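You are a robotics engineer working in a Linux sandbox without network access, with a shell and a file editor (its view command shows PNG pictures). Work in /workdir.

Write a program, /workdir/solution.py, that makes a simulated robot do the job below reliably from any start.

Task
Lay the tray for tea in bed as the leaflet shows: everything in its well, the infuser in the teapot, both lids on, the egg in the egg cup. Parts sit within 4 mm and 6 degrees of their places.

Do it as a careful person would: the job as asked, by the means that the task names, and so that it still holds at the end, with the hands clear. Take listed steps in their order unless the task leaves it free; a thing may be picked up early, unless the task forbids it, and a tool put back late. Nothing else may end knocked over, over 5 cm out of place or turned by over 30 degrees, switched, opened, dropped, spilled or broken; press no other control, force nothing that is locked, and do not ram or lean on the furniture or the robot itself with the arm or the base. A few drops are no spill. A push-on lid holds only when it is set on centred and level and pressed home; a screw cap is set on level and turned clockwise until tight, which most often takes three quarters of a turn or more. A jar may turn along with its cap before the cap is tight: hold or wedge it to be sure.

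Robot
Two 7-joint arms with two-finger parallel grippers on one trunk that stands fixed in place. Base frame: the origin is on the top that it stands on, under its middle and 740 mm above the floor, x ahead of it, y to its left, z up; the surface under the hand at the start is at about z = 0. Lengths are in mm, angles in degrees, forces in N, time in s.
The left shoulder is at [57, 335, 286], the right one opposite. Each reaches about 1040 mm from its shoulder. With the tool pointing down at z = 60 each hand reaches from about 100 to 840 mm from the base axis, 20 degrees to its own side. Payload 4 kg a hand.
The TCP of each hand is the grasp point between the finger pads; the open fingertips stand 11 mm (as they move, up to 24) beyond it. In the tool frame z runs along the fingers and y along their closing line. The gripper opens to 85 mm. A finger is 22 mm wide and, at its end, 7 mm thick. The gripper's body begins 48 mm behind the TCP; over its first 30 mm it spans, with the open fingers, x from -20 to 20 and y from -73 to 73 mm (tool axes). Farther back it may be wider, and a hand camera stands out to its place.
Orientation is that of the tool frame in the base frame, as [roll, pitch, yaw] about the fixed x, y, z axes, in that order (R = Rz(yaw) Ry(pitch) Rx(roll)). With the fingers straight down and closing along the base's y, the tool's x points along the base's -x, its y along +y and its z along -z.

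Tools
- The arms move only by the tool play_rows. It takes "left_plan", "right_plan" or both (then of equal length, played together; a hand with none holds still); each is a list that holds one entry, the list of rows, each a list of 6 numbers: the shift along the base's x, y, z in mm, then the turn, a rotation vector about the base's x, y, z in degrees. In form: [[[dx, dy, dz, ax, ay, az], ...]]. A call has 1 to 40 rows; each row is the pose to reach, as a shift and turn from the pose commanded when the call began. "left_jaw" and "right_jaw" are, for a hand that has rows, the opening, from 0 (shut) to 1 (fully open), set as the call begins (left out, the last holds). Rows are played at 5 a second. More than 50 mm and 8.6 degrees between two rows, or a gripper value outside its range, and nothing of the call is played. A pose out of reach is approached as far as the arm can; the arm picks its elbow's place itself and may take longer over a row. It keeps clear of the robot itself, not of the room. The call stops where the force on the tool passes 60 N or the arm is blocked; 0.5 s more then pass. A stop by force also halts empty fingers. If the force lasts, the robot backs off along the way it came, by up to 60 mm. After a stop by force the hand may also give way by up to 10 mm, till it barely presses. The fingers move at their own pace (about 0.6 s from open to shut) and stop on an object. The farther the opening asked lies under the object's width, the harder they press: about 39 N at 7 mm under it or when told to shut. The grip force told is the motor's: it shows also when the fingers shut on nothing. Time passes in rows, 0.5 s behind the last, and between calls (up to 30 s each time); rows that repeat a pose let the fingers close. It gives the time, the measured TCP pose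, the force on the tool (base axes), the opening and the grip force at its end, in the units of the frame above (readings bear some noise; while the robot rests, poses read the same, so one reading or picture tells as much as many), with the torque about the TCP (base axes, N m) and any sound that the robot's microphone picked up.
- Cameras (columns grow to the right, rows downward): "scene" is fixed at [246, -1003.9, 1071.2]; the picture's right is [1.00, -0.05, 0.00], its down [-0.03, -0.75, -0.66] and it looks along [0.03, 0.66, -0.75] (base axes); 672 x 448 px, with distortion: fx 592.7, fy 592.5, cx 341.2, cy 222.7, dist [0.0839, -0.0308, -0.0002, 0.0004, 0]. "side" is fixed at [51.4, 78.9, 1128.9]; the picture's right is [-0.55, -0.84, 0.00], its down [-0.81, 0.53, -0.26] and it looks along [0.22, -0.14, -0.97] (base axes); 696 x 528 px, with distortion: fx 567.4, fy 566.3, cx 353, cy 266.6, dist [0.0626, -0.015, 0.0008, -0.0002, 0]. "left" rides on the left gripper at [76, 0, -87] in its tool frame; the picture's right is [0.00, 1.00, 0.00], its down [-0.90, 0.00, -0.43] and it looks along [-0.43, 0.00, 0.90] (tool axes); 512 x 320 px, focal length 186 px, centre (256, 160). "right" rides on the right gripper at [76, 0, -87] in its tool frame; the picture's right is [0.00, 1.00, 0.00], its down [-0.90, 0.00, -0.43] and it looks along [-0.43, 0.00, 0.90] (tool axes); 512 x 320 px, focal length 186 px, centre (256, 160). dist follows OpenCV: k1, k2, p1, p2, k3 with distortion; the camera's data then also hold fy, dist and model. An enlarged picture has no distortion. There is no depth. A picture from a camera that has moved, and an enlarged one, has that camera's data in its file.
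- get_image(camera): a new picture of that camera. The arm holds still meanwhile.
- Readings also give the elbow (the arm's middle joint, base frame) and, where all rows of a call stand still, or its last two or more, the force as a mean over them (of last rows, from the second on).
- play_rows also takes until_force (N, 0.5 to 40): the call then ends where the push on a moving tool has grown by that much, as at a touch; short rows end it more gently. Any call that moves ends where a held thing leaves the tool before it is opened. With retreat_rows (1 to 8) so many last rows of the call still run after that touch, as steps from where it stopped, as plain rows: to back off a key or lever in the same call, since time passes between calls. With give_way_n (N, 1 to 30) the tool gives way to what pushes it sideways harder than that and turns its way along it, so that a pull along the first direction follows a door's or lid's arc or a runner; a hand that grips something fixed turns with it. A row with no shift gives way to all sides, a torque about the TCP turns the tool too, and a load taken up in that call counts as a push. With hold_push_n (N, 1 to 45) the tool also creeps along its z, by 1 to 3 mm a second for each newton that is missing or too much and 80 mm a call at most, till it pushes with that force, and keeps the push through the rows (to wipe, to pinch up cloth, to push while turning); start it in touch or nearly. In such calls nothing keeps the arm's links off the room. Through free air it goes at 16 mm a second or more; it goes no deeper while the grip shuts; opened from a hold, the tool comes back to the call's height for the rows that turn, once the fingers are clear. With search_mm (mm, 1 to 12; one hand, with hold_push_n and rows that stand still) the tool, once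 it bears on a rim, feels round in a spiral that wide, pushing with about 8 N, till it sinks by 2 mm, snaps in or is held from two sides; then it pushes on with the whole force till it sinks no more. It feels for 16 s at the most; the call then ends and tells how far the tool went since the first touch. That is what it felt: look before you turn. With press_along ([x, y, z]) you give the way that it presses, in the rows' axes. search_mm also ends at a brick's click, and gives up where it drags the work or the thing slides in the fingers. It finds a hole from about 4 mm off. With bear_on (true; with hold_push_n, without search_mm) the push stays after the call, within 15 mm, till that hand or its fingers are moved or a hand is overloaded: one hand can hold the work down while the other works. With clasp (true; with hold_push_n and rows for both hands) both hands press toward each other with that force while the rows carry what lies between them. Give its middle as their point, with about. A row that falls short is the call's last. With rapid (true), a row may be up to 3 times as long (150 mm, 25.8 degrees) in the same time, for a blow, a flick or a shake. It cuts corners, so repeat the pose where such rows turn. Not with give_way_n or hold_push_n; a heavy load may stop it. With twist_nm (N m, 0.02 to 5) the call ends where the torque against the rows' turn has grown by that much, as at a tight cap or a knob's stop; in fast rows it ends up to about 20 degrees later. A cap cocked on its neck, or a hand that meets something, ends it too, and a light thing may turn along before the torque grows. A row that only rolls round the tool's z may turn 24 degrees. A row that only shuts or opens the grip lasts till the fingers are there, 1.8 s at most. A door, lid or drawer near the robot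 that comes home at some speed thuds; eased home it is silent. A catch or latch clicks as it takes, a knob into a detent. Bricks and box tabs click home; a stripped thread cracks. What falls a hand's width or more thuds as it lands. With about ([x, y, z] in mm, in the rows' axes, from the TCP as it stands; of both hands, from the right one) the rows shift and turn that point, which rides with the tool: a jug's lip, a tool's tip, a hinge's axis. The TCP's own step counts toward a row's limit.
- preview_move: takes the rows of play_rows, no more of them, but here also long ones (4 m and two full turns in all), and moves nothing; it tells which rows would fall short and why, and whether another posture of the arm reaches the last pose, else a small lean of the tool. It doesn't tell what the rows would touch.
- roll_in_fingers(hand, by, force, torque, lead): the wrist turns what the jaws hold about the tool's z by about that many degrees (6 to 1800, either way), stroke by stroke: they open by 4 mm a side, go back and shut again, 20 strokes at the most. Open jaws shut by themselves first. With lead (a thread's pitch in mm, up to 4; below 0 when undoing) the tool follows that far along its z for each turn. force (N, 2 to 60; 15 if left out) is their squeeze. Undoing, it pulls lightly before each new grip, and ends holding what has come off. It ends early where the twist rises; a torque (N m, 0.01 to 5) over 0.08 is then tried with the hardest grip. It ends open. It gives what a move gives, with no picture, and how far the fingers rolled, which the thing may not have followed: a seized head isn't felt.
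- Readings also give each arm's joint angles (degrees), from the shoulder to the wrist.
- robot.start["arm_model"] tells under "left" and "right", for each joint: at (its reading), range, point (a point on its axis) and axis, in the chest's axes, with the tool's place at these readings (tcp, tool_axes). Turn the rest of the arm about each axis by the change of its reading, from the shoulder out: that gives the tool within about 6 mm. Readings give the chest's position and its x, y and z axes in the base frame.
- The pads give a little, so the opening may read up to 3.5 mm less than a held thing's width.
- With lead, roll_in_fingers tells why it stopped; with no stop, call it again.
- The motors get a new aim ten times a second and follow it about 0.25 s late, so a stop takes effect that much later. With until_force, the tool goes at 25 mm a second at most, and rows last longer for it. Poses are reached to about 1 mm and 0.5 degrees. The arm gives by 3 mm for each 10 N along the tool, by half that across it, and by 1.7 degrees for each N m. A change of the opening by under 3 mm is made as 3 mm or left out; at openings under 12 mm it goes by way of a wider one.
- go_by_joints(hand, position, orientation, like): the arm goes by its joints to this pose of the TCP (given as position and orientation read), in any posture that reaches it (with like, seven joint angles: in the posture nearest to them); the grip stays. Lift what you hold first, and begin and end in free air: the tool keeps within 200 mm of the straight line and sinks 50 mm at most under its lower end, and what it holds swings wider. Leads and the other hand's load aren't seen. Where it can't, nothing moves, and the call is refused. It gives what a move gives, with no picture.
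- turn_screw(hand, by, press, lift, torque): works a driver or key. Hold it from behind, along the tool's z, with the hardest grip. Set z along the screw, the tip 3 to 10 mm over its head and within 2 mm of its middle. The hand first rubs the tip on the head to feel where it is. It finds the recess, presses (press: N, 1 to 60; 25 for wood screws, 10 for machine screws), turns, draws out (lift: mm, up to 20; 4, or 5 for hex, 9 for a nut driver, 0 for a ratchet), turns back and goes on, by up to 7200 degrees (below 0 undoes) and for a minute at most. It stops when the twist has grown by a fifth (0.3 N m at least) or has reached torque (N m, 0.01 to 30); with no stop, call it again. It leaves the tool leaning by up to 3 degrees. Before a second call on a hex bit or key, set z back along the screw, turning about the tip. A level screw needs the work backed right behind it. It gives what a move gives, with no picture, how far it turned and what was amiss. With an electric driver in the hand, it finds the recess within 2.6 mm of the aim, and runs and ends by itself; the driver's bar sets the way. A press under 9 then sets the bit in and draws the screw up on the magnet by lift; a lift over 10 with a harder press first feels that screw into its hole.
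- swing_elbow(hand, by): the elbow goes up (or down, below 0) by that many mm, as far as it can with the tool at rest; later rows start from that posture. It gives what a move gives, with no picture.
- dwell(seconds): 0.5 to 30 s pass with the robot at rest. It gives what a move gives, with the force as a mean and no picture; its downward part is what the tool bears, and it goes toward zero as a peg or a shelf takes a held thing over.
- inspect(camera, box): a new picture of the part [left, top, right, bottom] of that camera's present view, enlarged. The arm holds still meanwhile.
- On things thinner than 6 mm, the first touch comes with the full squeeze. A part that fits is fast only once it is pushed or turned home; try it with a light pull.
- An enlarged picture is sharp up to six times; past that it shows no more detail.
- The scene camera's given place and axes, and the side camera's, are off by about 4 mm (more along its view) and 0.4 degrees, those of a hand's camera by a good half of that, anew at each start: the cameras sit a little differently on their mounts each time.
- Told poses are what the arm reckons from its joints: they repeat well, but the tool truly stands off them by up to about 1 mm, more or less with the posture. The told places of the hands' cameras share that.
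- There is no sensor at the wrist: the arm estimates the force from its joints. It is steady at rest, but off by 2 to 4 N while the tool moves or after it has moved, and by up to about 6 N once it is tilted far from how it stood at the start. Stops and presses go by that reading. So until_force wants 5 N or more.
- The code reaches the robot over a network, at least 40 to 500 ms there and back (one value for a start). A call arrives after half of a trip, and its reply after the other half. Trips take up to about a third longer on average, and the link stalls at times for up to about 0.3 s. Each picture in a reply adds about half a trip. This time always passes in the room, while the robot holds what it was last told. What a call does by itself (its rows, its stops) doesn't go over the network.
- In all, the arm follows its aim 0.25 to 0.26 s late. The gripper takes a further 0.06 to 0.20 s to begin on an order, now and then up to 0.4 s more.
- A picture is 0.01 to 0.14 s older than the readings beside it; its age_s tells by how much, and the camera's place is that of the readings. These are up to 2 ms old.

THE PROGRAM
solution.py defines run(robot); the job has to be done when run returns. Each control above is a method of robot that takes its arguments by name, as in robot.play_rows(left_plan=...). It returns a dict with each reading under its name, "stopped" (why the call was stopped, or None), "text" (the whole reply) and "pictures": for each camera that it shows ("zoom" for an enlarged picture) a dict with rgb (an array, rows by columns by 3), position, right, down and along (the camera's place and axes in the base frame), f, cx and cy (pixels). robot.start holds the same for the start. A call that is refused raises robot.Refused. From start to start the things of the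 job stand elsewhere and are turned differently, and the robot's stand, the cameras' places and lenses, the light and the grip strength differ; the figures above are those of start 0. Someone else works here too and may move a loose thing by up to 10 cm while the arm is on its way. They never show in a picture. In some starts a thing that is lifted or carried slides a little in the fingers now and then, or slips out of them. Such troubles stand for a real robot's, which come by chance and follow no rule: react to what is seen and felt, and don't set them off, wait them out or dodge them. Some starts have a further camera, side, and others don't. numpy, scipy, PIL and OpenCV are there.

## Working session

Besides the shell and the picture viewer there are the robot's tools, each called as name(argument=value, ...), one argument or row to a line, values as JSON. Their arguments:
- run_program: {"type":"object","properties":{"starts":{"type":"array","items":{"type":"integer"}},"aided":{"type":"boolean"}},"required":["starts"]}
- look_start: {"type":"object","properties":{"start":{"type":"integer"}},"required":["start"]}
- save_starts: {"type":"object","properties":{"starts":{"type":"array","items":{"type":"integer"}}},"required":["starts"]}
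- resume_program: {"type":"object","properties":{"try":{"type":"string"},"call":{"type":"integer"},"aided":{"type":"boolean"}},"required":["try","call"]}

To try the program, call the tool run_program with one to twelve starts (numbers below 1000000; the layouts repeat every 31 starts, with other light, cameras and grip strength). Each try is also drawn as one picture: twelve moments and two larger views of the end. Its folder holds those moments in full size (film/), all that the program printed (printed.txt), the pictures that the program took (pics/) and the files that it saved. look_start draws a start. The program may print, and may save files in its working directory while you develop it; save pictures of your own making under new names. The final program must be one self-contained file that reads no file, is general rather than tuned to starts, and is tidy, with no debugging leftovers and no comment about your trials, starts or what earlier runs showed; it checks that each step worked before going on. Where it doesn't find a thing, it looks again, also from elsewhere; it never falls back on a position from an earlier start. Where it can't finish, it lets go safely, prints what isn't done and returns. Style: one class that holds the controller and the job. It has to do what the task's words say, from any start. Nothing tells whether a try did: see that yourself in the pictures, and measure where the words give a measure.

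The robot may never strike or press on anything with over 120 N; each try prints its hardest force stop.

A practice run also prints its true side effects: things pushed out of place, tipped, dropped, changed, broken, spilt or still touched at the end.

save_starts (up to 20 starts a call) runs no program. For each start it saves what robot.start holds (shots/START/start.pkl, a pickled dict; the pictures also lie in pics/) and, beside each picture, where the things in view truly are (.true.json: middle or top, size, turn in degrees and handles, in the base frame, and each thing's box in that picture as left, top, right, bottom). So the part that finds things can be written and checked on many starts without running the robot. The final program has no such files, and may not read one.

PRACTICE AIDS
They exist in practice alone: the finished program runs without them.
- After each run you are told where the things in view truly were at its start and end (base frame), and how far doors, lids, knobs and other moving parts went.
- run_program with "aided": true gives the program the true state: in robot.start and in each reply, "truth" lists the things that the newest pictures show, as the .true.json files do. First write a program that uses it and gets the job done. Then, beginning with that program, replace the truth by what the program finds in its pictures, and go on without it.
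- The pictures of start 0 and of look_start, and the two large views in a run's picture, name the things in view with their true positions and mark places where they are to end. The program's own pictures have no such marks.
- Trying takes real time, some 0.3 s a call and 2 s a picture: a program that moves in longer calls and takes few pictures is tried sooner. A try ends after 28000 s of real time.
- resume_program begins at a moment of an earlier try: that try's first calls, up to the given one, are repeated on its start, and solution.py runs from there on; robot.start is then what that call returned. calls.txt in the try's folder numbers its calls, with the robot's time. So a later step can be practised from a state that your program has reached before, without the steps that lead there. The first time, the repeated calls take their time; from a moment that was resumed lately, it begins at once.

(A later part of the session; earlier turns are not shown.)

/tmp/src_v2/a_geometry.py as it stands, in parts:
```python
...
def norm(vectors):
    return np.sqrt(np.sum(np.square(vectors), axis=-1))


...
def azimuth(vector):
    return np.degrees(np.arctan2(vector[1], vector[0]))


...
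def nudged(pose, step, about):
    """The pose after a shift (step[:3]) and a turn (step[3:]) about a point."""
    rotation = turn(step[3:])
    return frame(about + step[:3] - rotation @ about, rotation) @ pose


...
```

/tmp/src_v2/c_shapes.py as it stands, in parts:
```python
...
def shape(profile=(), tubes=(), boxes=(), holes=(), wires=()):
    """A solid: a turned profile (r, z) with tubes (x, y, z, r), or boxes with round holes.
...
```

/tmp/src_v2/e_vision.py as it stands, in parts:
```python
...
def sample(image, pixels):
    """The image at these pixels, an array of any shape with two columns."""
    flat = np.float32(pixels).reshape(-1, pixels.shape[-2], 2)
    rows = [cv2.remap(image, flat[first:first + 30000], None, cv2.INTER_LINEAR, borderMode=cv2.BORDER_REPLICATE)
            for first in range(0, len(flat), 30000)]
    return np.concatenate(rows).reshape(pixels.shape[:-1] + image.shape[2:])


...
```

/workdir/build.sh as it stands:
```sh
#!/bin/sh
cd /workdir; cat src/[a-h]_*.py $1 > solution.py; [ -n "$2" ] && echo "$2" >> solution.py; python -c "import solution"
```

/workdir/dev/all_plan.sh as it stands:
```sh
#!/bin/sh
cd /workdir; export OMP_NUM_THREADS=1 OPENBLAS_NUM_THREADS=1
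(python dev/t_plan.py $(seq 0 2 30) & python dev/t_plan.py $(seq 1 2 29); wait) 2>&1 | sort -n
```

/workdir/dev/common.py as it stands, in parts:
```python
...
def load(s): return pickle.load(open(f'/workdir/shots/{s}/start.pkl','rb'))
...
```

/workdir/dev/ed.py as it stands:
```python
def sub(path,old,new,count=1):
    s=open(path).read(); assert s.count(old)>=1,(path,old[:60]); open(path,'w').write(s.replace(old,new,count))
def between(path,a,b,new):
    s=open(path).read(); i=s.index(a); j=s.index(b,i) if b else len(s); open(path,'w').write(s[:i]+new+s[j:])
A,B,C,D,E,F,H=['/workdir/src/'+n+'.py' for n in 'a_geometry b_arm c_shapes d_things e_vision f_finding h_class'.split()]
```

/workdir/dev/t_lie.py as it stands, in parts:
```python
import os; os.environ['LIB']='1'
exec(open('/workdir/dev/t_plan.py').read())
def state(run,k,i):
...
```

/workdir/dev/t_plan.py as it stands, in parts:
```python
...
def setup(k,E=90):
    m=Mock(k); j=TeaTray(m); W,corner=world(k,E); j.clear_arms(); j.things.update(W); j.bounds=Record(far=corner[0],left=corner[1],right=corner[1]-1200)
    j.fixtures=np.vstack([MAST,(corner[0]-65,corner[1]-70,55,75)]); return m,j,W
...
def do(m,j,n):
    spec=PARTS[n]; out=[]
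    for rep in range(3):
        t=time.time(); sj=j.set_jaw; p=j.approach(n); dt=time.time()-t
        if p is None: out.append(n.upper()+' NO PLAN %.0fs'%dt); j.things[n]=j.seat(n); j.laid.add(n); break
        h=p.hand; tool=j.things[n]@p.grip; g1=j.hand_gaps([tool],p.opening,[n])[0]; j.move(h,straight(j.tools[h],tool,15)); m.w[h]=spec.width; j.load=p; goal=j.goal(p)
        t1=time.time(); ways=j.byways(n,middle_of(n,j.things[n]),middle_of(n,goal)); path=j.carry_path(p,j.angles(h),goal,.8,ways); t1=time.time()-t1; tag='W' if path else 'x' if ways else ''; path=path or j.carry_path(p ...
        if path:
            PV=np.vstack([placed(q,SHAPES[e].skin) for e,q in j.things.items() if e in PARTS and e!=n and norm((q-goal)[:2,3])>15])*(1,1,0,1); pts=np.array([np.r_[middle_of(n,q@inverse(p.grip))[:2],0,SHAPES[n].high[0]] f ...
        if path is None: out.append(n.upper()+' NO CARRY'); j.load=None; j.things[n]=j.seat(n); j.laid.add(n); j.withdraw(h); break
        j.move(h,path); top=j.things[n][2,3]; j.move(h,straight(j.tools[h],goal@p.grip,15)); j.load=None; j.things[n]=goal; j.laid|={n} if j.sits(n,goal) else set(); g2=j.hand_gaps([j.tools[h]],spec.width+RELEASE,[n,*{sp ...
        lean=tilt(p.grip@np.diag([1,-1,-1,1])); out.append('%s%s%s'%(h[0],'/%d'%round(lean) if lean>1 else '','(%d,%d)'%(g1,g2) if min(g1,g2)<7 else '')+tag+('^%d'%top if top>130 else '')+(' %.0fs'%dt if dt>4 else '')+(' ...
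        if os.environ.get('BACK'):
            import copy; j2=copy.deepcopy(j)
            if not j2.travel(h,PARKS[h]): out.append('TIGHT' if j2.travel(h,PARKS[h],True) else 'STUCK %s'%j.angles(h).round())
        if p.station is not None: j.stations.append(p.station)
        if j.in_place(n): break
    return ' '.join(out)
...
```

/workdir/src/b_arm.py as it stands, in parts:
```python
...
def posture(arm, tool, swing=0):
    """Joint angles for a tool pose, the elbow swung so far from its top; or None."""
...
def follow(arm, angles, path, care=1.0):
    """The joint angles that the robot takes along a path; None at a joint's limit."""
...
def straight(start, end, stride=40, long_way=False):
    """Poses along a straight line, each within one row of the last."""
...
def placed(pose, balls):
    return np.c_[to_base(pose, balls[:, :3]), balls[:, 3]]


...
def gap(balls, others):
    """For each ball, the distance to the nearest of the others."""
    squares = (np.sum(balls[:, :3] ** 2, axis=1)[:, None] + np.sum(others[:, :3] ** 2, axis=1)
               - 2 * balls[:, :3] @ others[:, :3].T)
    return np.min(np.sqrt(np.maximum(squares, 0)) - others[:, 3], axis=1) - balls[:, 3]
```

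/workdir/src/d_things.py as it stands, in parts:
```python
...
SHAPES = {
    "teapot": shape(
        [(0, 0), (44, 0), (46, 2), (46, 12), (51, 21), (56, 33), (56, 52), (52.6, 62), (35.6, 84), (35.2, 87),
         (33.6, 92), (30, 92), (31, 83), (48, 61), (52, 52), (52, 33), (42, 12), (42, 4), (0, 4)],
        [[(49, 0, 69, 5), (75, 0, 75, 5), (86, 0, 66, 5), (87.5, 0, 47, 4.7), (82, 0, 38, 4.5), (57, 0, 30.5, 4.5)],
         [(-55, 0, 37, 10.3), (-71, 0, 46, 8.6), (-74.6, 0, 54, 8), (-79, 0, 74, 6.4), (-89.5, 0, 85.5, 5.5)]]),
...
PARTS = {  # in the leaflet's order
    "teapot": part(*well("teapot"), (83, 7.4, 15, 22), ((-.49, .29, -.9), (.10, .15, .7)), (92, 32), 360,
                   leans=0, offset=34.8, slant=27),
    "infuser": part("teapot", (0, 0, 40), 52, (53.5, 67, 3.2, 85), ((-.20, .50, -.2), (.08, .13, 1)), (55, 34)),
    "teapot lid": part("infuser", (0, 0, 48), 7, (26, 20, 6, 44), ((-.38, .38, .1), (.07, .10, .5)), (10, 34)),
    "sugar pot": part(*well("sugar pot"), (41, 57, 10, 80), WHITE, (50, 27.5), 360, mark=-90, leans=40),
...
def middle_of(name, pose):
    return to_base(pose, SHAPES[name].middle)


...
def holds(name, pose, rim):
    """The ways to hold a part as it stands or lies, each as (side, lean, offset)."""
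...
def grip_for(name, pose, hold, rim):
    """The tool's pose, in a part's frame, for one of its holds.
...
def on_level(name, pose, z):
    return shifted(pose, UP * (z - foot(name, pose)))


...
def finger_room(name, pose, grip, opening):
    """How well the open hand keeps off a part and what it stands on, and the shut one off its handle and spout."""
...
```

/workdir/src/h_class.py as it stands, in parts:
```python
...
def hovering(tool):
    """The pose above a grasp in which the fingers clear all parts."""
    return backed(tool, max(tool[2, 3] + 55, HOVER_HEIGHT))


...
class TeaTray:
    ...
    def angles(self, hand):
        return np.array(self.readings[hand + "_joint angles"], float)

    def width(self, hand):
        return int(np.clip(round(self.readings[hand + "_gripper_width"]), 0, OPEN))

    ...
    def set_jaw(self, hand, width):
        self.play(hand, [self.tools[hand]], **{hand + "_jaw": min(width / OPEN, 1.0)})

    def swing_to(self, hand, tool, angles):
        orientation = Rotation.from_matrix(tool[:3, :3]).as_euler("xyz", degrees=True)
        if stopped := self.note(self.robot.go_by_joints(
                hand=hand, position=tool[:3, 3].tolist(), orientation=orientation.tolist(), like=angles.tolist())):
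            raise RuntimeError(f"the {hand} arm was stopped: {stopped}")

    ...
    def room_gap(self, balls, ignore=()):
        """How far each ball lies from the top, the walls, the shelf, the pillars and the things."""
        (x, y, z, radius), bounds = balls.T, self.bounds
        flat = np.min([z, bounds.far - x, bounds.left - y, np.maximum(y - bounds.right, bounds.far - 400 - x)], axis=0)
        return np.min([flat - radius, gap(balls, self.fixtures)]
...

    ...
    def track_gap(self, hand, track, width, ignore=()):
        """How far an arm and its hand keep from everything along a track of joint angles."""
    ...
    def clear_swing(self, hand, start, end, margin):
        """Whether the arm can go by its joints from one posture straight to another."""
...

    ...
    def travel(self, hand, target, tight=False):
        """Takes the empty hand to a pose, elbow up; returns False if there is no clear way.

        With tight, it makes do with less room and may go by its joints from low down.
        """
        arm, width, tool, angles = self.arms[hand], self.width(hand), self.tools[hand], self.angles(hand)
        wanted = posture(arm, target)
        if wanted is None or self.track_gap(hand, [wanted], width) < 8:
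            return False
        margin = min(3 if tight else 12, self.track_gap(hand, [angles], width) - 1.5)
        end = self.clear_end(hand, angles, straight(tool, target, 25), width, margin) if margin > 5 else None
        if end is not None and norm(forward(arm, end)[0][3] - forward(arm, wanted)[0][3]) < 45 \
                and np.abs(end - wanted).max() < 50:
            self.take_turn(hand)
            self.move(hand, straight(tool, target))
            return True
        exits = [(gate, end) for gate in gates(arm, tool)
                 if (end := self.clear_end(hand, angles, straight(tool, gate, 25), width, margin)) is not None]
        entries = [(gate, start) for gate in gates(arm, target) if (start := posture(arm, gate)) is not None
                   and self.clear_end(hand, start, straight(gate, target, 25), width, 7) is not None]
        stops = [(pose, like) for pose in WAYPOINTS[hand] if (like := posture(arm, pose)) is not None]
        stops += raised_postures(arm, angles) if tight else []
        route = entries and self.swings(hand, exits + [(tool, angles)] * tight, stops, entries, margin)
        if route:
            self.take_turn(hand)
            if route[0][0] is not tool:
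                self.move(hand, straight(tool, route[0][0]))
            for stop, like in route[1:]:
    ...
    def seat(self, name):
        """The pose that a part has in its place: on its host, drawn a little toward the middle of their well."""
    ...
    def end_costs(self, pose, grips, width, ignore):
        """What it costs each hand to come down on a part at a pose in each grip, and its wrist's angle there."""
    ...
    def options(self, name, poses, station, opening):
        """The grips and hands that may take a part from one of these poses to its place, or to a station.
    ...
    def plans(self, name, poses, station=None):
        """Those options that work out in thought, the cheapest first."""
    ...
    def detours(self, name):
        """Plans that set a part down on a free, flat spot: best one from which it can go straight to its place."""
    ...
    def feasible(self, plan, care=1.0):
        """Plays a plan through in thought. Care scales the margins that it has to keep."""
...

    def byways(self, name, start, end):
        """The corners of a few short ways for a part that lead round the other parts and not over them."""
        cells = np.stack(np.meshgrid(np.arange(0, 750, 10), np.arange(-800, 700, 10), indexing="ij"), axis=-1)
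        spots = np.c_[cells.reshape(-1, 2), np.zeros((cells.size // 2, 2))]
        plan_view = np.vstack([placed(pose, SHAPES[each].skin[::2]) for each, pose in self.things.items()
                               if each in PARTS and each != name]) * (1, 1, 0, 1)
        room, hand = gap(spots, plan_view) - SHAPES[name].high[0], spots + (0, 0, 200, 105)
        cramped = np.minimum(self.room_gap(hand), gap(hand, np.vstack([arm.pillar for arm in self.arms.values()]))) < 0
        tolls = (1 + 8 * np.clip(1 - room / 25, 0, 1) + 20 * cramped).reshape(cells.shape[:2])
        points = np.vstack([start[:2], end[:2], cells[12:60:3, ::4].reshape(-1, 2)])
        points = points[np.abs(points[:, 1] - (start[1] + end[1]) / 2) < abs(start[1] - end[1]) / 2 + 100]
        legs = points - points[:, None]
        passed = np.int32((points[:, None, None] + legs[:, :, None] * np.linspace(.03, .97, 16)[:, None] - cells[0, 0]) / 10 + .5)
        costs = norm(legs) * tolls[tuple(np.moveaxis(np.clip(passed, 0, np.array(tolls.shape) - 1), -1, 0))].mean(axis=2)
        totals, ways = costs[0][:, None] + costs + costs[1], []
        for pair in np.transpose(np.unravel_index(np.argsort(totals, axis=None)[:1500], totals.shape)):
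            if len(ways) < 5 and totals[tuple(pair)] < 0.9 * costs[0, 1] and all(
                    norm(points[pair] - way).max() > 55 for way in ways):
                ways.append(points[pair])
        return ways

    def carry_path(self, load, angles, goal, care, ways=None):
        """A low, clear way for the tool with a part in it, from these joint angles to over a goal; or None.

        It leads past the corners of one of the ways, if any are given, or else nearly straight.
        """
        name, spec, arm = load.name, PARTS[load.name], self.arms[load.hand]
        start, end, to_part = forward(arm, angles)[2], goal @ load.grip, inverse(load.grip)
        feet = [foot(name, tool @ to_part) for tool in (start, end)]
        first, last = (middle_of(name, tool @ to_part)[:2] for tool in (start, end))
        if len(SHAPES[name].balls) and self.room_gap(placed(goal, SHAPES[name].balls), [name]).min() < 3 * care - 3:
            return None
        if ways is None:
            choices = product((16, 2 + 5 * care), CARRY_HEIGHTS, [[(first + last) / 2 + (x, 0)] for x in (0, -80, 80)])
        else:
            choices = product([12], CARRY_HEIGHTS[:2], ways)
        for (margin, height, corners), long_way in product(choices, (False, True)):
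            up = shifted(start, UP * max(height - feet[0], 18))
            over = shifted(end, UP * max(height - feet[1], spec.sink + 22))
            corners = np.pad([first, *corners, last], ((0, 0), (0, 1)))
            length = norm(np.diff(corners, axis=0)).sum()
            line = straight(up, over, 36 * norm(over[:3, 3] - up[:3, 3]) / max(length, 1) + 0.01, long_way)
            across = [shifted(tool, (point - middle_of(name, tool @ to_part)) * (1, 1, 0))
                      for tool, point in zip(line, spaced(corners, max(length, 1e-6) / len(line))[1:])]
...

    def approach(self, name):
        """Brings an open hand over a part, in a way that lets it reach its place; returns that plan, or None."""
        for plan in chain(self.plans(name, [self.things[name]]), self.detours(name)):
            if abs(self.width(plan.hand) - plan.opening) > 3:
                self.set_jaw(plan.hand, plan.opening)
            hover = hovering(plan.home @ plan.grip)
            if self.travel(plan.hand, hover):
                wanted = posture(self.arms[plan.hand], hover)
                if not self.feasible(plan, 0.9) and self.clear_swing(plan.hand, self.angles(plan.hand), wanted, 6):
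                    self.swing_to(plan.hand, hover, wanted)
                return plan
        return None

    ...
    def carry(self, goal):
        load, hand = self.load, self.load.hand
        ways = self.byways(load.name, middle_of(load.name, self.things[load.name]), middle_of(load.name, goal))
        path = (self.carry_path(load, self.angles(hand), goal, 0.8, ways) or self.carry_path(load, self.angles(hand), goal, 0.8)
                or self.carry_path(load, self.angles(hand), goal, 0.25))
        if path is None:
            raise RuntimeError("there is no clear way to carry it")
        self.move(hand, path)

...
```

```bash
cd /workdir && python - <<'E'
exec(open('/workdir/dev/ed.py').read())
between(H,'    def byways','    def carry_path','''    def byways(self, load, goal):
        """The corners of a few short ways for the held part that lead round the other parts and not over them."""
        name = load.name
        start, end = (middle_of(name, pose)[:2] for pose in (self.things[name], goal))
        cells = np.stack(np.meshgrid(np.arange(0, 750, 10), np.arange(-800, 700, 10), indexing="ij"), axis=-1)
        spots = np.pad(cells.reshape(-1, 2), ((0, 0), (0, 2)))
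        parts = np.vstack([placed(pose, SHAPES[each].skin[::2]) for each, pose in self.things.items()
                           if each in PARTS and each != name]) * (1, 1, 0, 1)
        room = gap(spots, parts) - SHAPES[name].high[0]
        cramped = self.room_gap(spots + (0, 0, 200, 105)) < 0
        cramped |= norm(spots[:, :2] - self.arms[load.hand].shoulder[:2]) < 245
        tolls = (1 + 8 * np.clip(1 - room / 25, 0, 1) + 20 * cramped).reshape(cells.shape[:2])
        points = np.vstack([start, end, cells[12:60:3, ::4].reshape(-1, 2)])
        points = points[np.abs(points[:, 1] - (start[1] + end[1]) / 2) < abs(start[1] - end[1]) / 2 + 100]
        legs = points - points[:, None]
        passed = points[:, None, None] + legs[:, :, None] * np.linspace(0.03, 0.97, 16)[:, None]
        costs = norm(legs) * sample(np.float32(tolls), (passed - cells[0, 0])[..., ::-1] / 10).mean(axis=2)
        totals, ways = costs[0][:, None] + costs + costs[1], []
        for pair in np.transpose(np.unravel_index(np.argsort(totals, axis=None)[:1500], totals.shape)):
            if totals[tuple(pair)] < 0.9 * costs[0, 1] and all(norm(points[pair] - way).max() > 45 for way in ways):
                ways.append(points[pair])
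        return ways[:8]

''')
sub(H,'ways = self.byways(load.name, middle_of(load.name, self.things[load.name]), middle_of(load.name, goal))','ways = self.byways(load, goal)')
sub(H,'choices = product([12], CARRY_HEIGHTS[:2], ways)','choices = product([10], CARRY_HEIGHTS[:2], ways)')
sub('dev/t_plan.py','j.byways(n,middle_of(n,j.things[n]),middle_of(n,goal))','j.byways(p,goal)')
E
BACK=1 dev/all_plan.sh
```

```text
0 90 r/27 l r/20W r r(60,6)W r/10W l/10W lx4 lx2 l6 | t 183 cpu 13
1 90 r/27 r/20W rW r lW r/10W l/10W l2 l/10W lx6 | t 198 cpu 13
2 90 r/27 r/20W r/10W l rW l/30W l/10W2 l2 l/10x2 lx6 | t 184 cpu 15
3 90 r/27 l r/10W r/20 rW r/10W l/10W lx4 l/10W lx6 | t 196 cpu 14
4 90 r/27 l r/10W r rW l/10W l/10W2 lW l/105W 6s STATION [320. -89.] az -159 r/105 19s STATION [ 322. -103.] az 171 l/55W lW | t 237 cpu 40
5 90 r/27 r r/10W r rW l/10W lW lx4 l/40W lW | t 180 cpu 14
6 90 r/27 r/30 rW r/20W r(58,6)W r/10W 7s l/10W l2 l/90W2 STATION [ 240. -122.] az 42 l/45(6,19)W lx10 | t 213 cpu 23
7 90 r/27 r/20W r/10W r rW lx8 lW lx4 rW lW | t 199 cpu 15
8 90 r/27 rW r/10W rW rW rW l l/10W l/302 lx6 | t 188 cpu 14
9 90 r/27 l r/20W r rW lW l/10W lx2 l/30W lx6 | t 195 cpu 15
10 90 r/27 l r/20x!3s r rW l/30W l/10 lx4 lW lx6 | t 193 cpu 20
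11 90 r/27 l r r/30 r/10(8,6)W l/10W3 lW l/20W 5s l/105W2 17s STATION [ 285. -168.] az 147 l/55x^160 8s lW | t 215 cpu 44
12 90 r/27 r/30 rW r/10 rW r/10W lW l/10x2 lW lW | t 182 cpu 13
13 90 r/27 rW r/10W r/30W rW rW lW rW l/55x2^160 lW | t 196 cpu 16
14 90 r/27 rW r/20W r r/20W l/20W l/10W lW l/20W lW | t 169 cpu 15
15 90 r/27 r/30 r rW rW r/10W l/10W lx4 l/20x2 lx6 | t 187 cpu 14
16 90 r/27 l l/10 r r/10W r/10W l/10W l1 l/75W2 7s STATION [ 237. -116.] az 28 l/45W lx6 | t 199 cpu 24
17 90 r/27 l/10 r/10W r/10 rW l/20W l/10W l/30x2 lW l6 | t 207 cpu 12
18 90 r/27 l l r/10W r(34,6)W lW l/10W l2 l/20W l6 | t 196 cpu 13
19 90 r/27 r r/10W r rW l/10W2!2s lW1 l2 lW lW4 | t 175 cpu 15
20 90 r/27 l r/20W r rW lW3 l/10W lx4 EGG NO PLAN 28s lW | t 206 cpu 40
21 90 r/27 l l r r/10W l/20W l/10W l2 egg absent l6 | t 172 cpu 12
22 90 r/27 l r/10W rW rW l/20W l lx2 lW lW | t 187 cpu 14
23 90 r/27 r/30 l r/40W r/10W l/30W 6s l/10W l2 l/90W2 15s STATION [265. -75.] az -98 l/55W 5s lx6 | t 225 cpu 39
24 90 r/27 r r/10W r r/20W rW lW l2 l/10W lW | t 183 cpu 16
25 90 r/27 r/20W rW r/30 rW2 l/20W l/10W1 l/102 l/55W lx6 | t 195 cpu 16
26 90 r/27 r/20W rW rW rW rW l/10W lx4 l/30W lW | t 177 cpu 16
27 90 r/27 r/30 r/20W r rW lW l/10W2 l2 l/30W lx6 | t 178 cpu 14
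28 90 r/27 l r/10W r rW l/20W l/10W lW lW lW | t 184 cpu 15
29 90 r/27 l r/10W r/20 rW l/10W l/10W2 l2 l/30W lx6 | t 186 cpu 16
30 90 r/27 r/30W r/20W r rW r/10W l/10W lx4 l2 lx6 | t 184 cpu 17
```

```bash
cd /workdir && (ONLY=egg E='[0,45,90,135]' python dev/t_plan.py 20 & ONLY=egg E='[180,225,270,315]' python dev/t_plan.py 20; wait); grep "pick egg" runs/026_start20/log.txt; grep "egg ok" runs/026_start20/log.txt | head -3 | cut -c1-120
```

```text
20 180 l/105(6,7)x!3s STATION [408. 420.] az -1 l/55x4!2s | t 55 cpu 10
20 0 l/90W 6s STATION [408. 420.] az -1 l/55x5!2s | t 43 cpu 12
20 45 l/90(6,7)W 8s STATION [409. 413.] az 13 l/65x4!2s | t 62 cpu 16
20 225 l/90(6,7)W 20s STATION [409. 428.] az -16 l/55x4!2s | t 48 cpu 25
20 270 l/65x1 | t 32 cpu 6
20 315 l/55x2 | t 31 cpu 3
20 90 EGG NO PLAN 67s | t 99 cpu 67
20 135 l/105x STATION [409. 428.] az -16 l/55x4 | t 58 cpu 6
  358 #198 p86 pick egg cup left (0, 0, 0) yaw 45
  435 #230 p98 pick egg left (195, 75, 0) yaw 60
  519 #274 p117 pick egg left (330, 0, 0) yaw 0 RIM
        p96 egg ok s0.86 c0.83 n66 tilt 101.1 [209.3 431.4  25.2] ERR [-0.2 -1.   1. ] yaw -0.0 ttilt 98 ?
        p97 egg ok s0.81 c0.72 n137 tilt 98.7 [210.1 430.6  24. ] ERR [ 0.1 -0.9  0.9] yaw -0.0 ttilt 98 
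        p99 egg ok s0.79 c0.66 n72 tilt 98.6 [209.5 430.6  23.5] ERR [-0.5 -1.   0.5] yaw 0.0 ttilt 98 
```

```bash
cd /workdir && cat > /tmp/t1.py <<'E'
import os; os.environ['LIB']='1'
exec(open('/workdir/dev/t_plan.py').read())
n='egg'; m,j,W=setup(20,90)
for e in list(PARTS)[:list(PARTS).index(n)]: j.cleared.append(j.things[e][:3,3]); j.things[e]=j.seat(e); j.laid.add(e)
p=j.things[n]; spec=PARTS[n]; print(azimuth(p[:,2]),middle_of(n,p))
grips={h:grip_for(n,p,h,None) for h in holds(n,p,None)}
for op in (62,51):
  rooms={h:finger_room(n,p,g,op) for h,g in grips.items() if abs((p@g)[2,1])<.52 and (p@g)[2,2]<-.4}
  fa={h:grips[h] for h,r in rooms.items() if r>1.5}
  tk=j.end_costs(p,fa,op,[n]); print(op,len(rooms),len(fa),{k:round(v[0]) for k,v in tk.items()})
  for (h,hold) in tk:
    t=p@grips[hold]; a=posture(j.arms[h],hovering(t)); tr=a is not None and follow(j.arms[h],a,straight(hovering(t),t,15)); print(hold,a,tr and j.track_gap(h,tr,op,[n]))
E
python /tmp/t1.py
```

```text
149.0 [226. 453.  19.]
62 66 24 {('left', (15, -105, 0)): 22, ('left', (195, 105, 0)): 24}
(15, -105, 0) [-36.63  18.24   0.   123.94   1.54  54.06  69.56] 6.255148194536472
(195, 105, 0) [ -36.63   18.24    0.    123.94    1.54   54.06 -110.44] 4.352376405374116
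51 66 24 {('left', (15, -105, 0)): 24, ('left', (195, 105, 0)): 25}
(15, -105, 0) [-36.63  18.24   0.   123.94   1.54  54.06  69.56] 5.45069529953725
(195, 105, 0) [ -36.63   18.24    0.    123.94    1.54   54.06 -110.44] 4.352376405374116
```

```bash
cd /workdir && cat >> /tmp/t1.py <<'E'
lg,tg,fo=j.load_gap,j.track_gap,follow; log=[]
def a(*x): r=lg(*x); log.append('L%.0f'%r); return r
def b(*x): r=tg(*x); log.append('T%.0f'%r); return r
def c(*x): r=fo(*x); log.append('F' if r is None else ''); return r
j.load_gap,j.track_gap,follow=a,b,c
mid=middle_of(n,p); st=on_level(n,nudged(p,np.r_[np.array([409,428,0])-mid,0,0,0],mid),0)
for pl in j.options(n,[p],st,62): log.clear(); print(pl.hold,bool(j.feasible(pl)),' '.join(log)[:300])
print(np.round(j.cleared))
E
python /tmp/t1.py | tail -12
```

```text
(15, -105, 0) [-36.63  18.24   0.   123.94   1.54  54.06  69.56] 5.45069529953725
(195, 105, 0) [ -36.63   18.24    0.    123.94    1.54   54.06 -110.44] 4.352376405374116
(15, -105, 0) True  T6 L36  T28 T7
(195, 105, 0) True  T4 L36  T25 T7
[[ 395. -307.    8.]
 [ 130. -131.    1.]
 [ 195. -468.    0.]
 [ 453. -458.    4.]
 [ 353. -494.    0.]
 [ 436.  420.    0.]
 [ 288.  295.    8.]
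 [ 505.  269.    1.]]
```

```bash
cd /workdir && python - <<'E'
exec(open('/workdir/dev/ed.py').read())
between(H,'    def approach','    def aim','''    def hover(self, plan, tight):
        """Brings the open hand over a plan's grasp; returns False if there is no clear way."""
        hand, hover = plan.hand, hovering(plan.home @ plan.grip)
        if abs(self.width(hand) - plan.opening) > 3:
            self.set_jaw(hand, plan.opening)
        if not self.travel(hand, hover, tight):
            return False
        wanted = posture(self.arms[hand], hover)
        if not self.feasible(plan, 0.9) and self.clear_swing(hand, self.angles(hand), wanted, 6):
            self.swing_to(hand, hover, wanted)
        return True

    def approach(self, name):
        """Brings a hand over a part, in a way that lets it reach its place; returns that plan, or None."""
        cramped = []
        for plan in islice(chain(self.plans(name, [self.things[name]]), self.detours(name)), 12):
            if self.hover(plan, False):
                return plan
            cramped.append(plan)
        return next((plan for plan in cramped if self.hover(plan, True)), None)

''')
sub(H,'''        if wanted is None or self.track_gap(hand, [wanted], width) < 8:
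            return False
        margin = min(3 if tight else 12, self.track_gap(hand, [angles], width) - 1.5)
''','''        if wanted is None or self.track_gap(hand, [wanted], width) < (4 if tight else 8):
            return False
        margin = min(3.5 if tight else 12, self.track_gap(hand, [angles], width) - 1.5)
''')
sub(H,'straight(gate, target, 25), width, 7) is not None]','straight(gate, target, 25), width, 3.5 if tight else 7) is not None]')
E
ONLY=egg E='[90]' python dev/t_plan.py 20; ./build.sh dev/harness.py
```

```text
20 90 l/105(6,4)x4^144 43s STATION [ 315. -103.] az 178 l/55W | t 69 cpu 47
```

```bash
cd /workdir && ls && ls runs | tail -20 && wc -l src/*.py && cat build.sh
```

```text
build.sh
dev
out
pics
runs
shots
solution.py
src
start0
025_start2
025_start7
026_start11
026_start13
026_start16
026_start20
026_start25
026_start4
027_start1
027_start10
027_start15
027_start17
027_start18
027_start3
027_start5
027_start9
028_start19
028_start22
028_start24
028_start26
  116 src/a_geometry.py
  143 src/b_arm.py
  137 src/c_shapes.py
  159 src/d_things.py
  138 src/e_vision.py
  304 src/f_finding.py
  897 src/h_class.py
 1894 total
#!/bin/sh
cd /workdir; cat src/[a-h]_*.py $1 > solution.py; [ -n "$2" ] && echo "$2" >> solution.py; python -c "import solution"
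```

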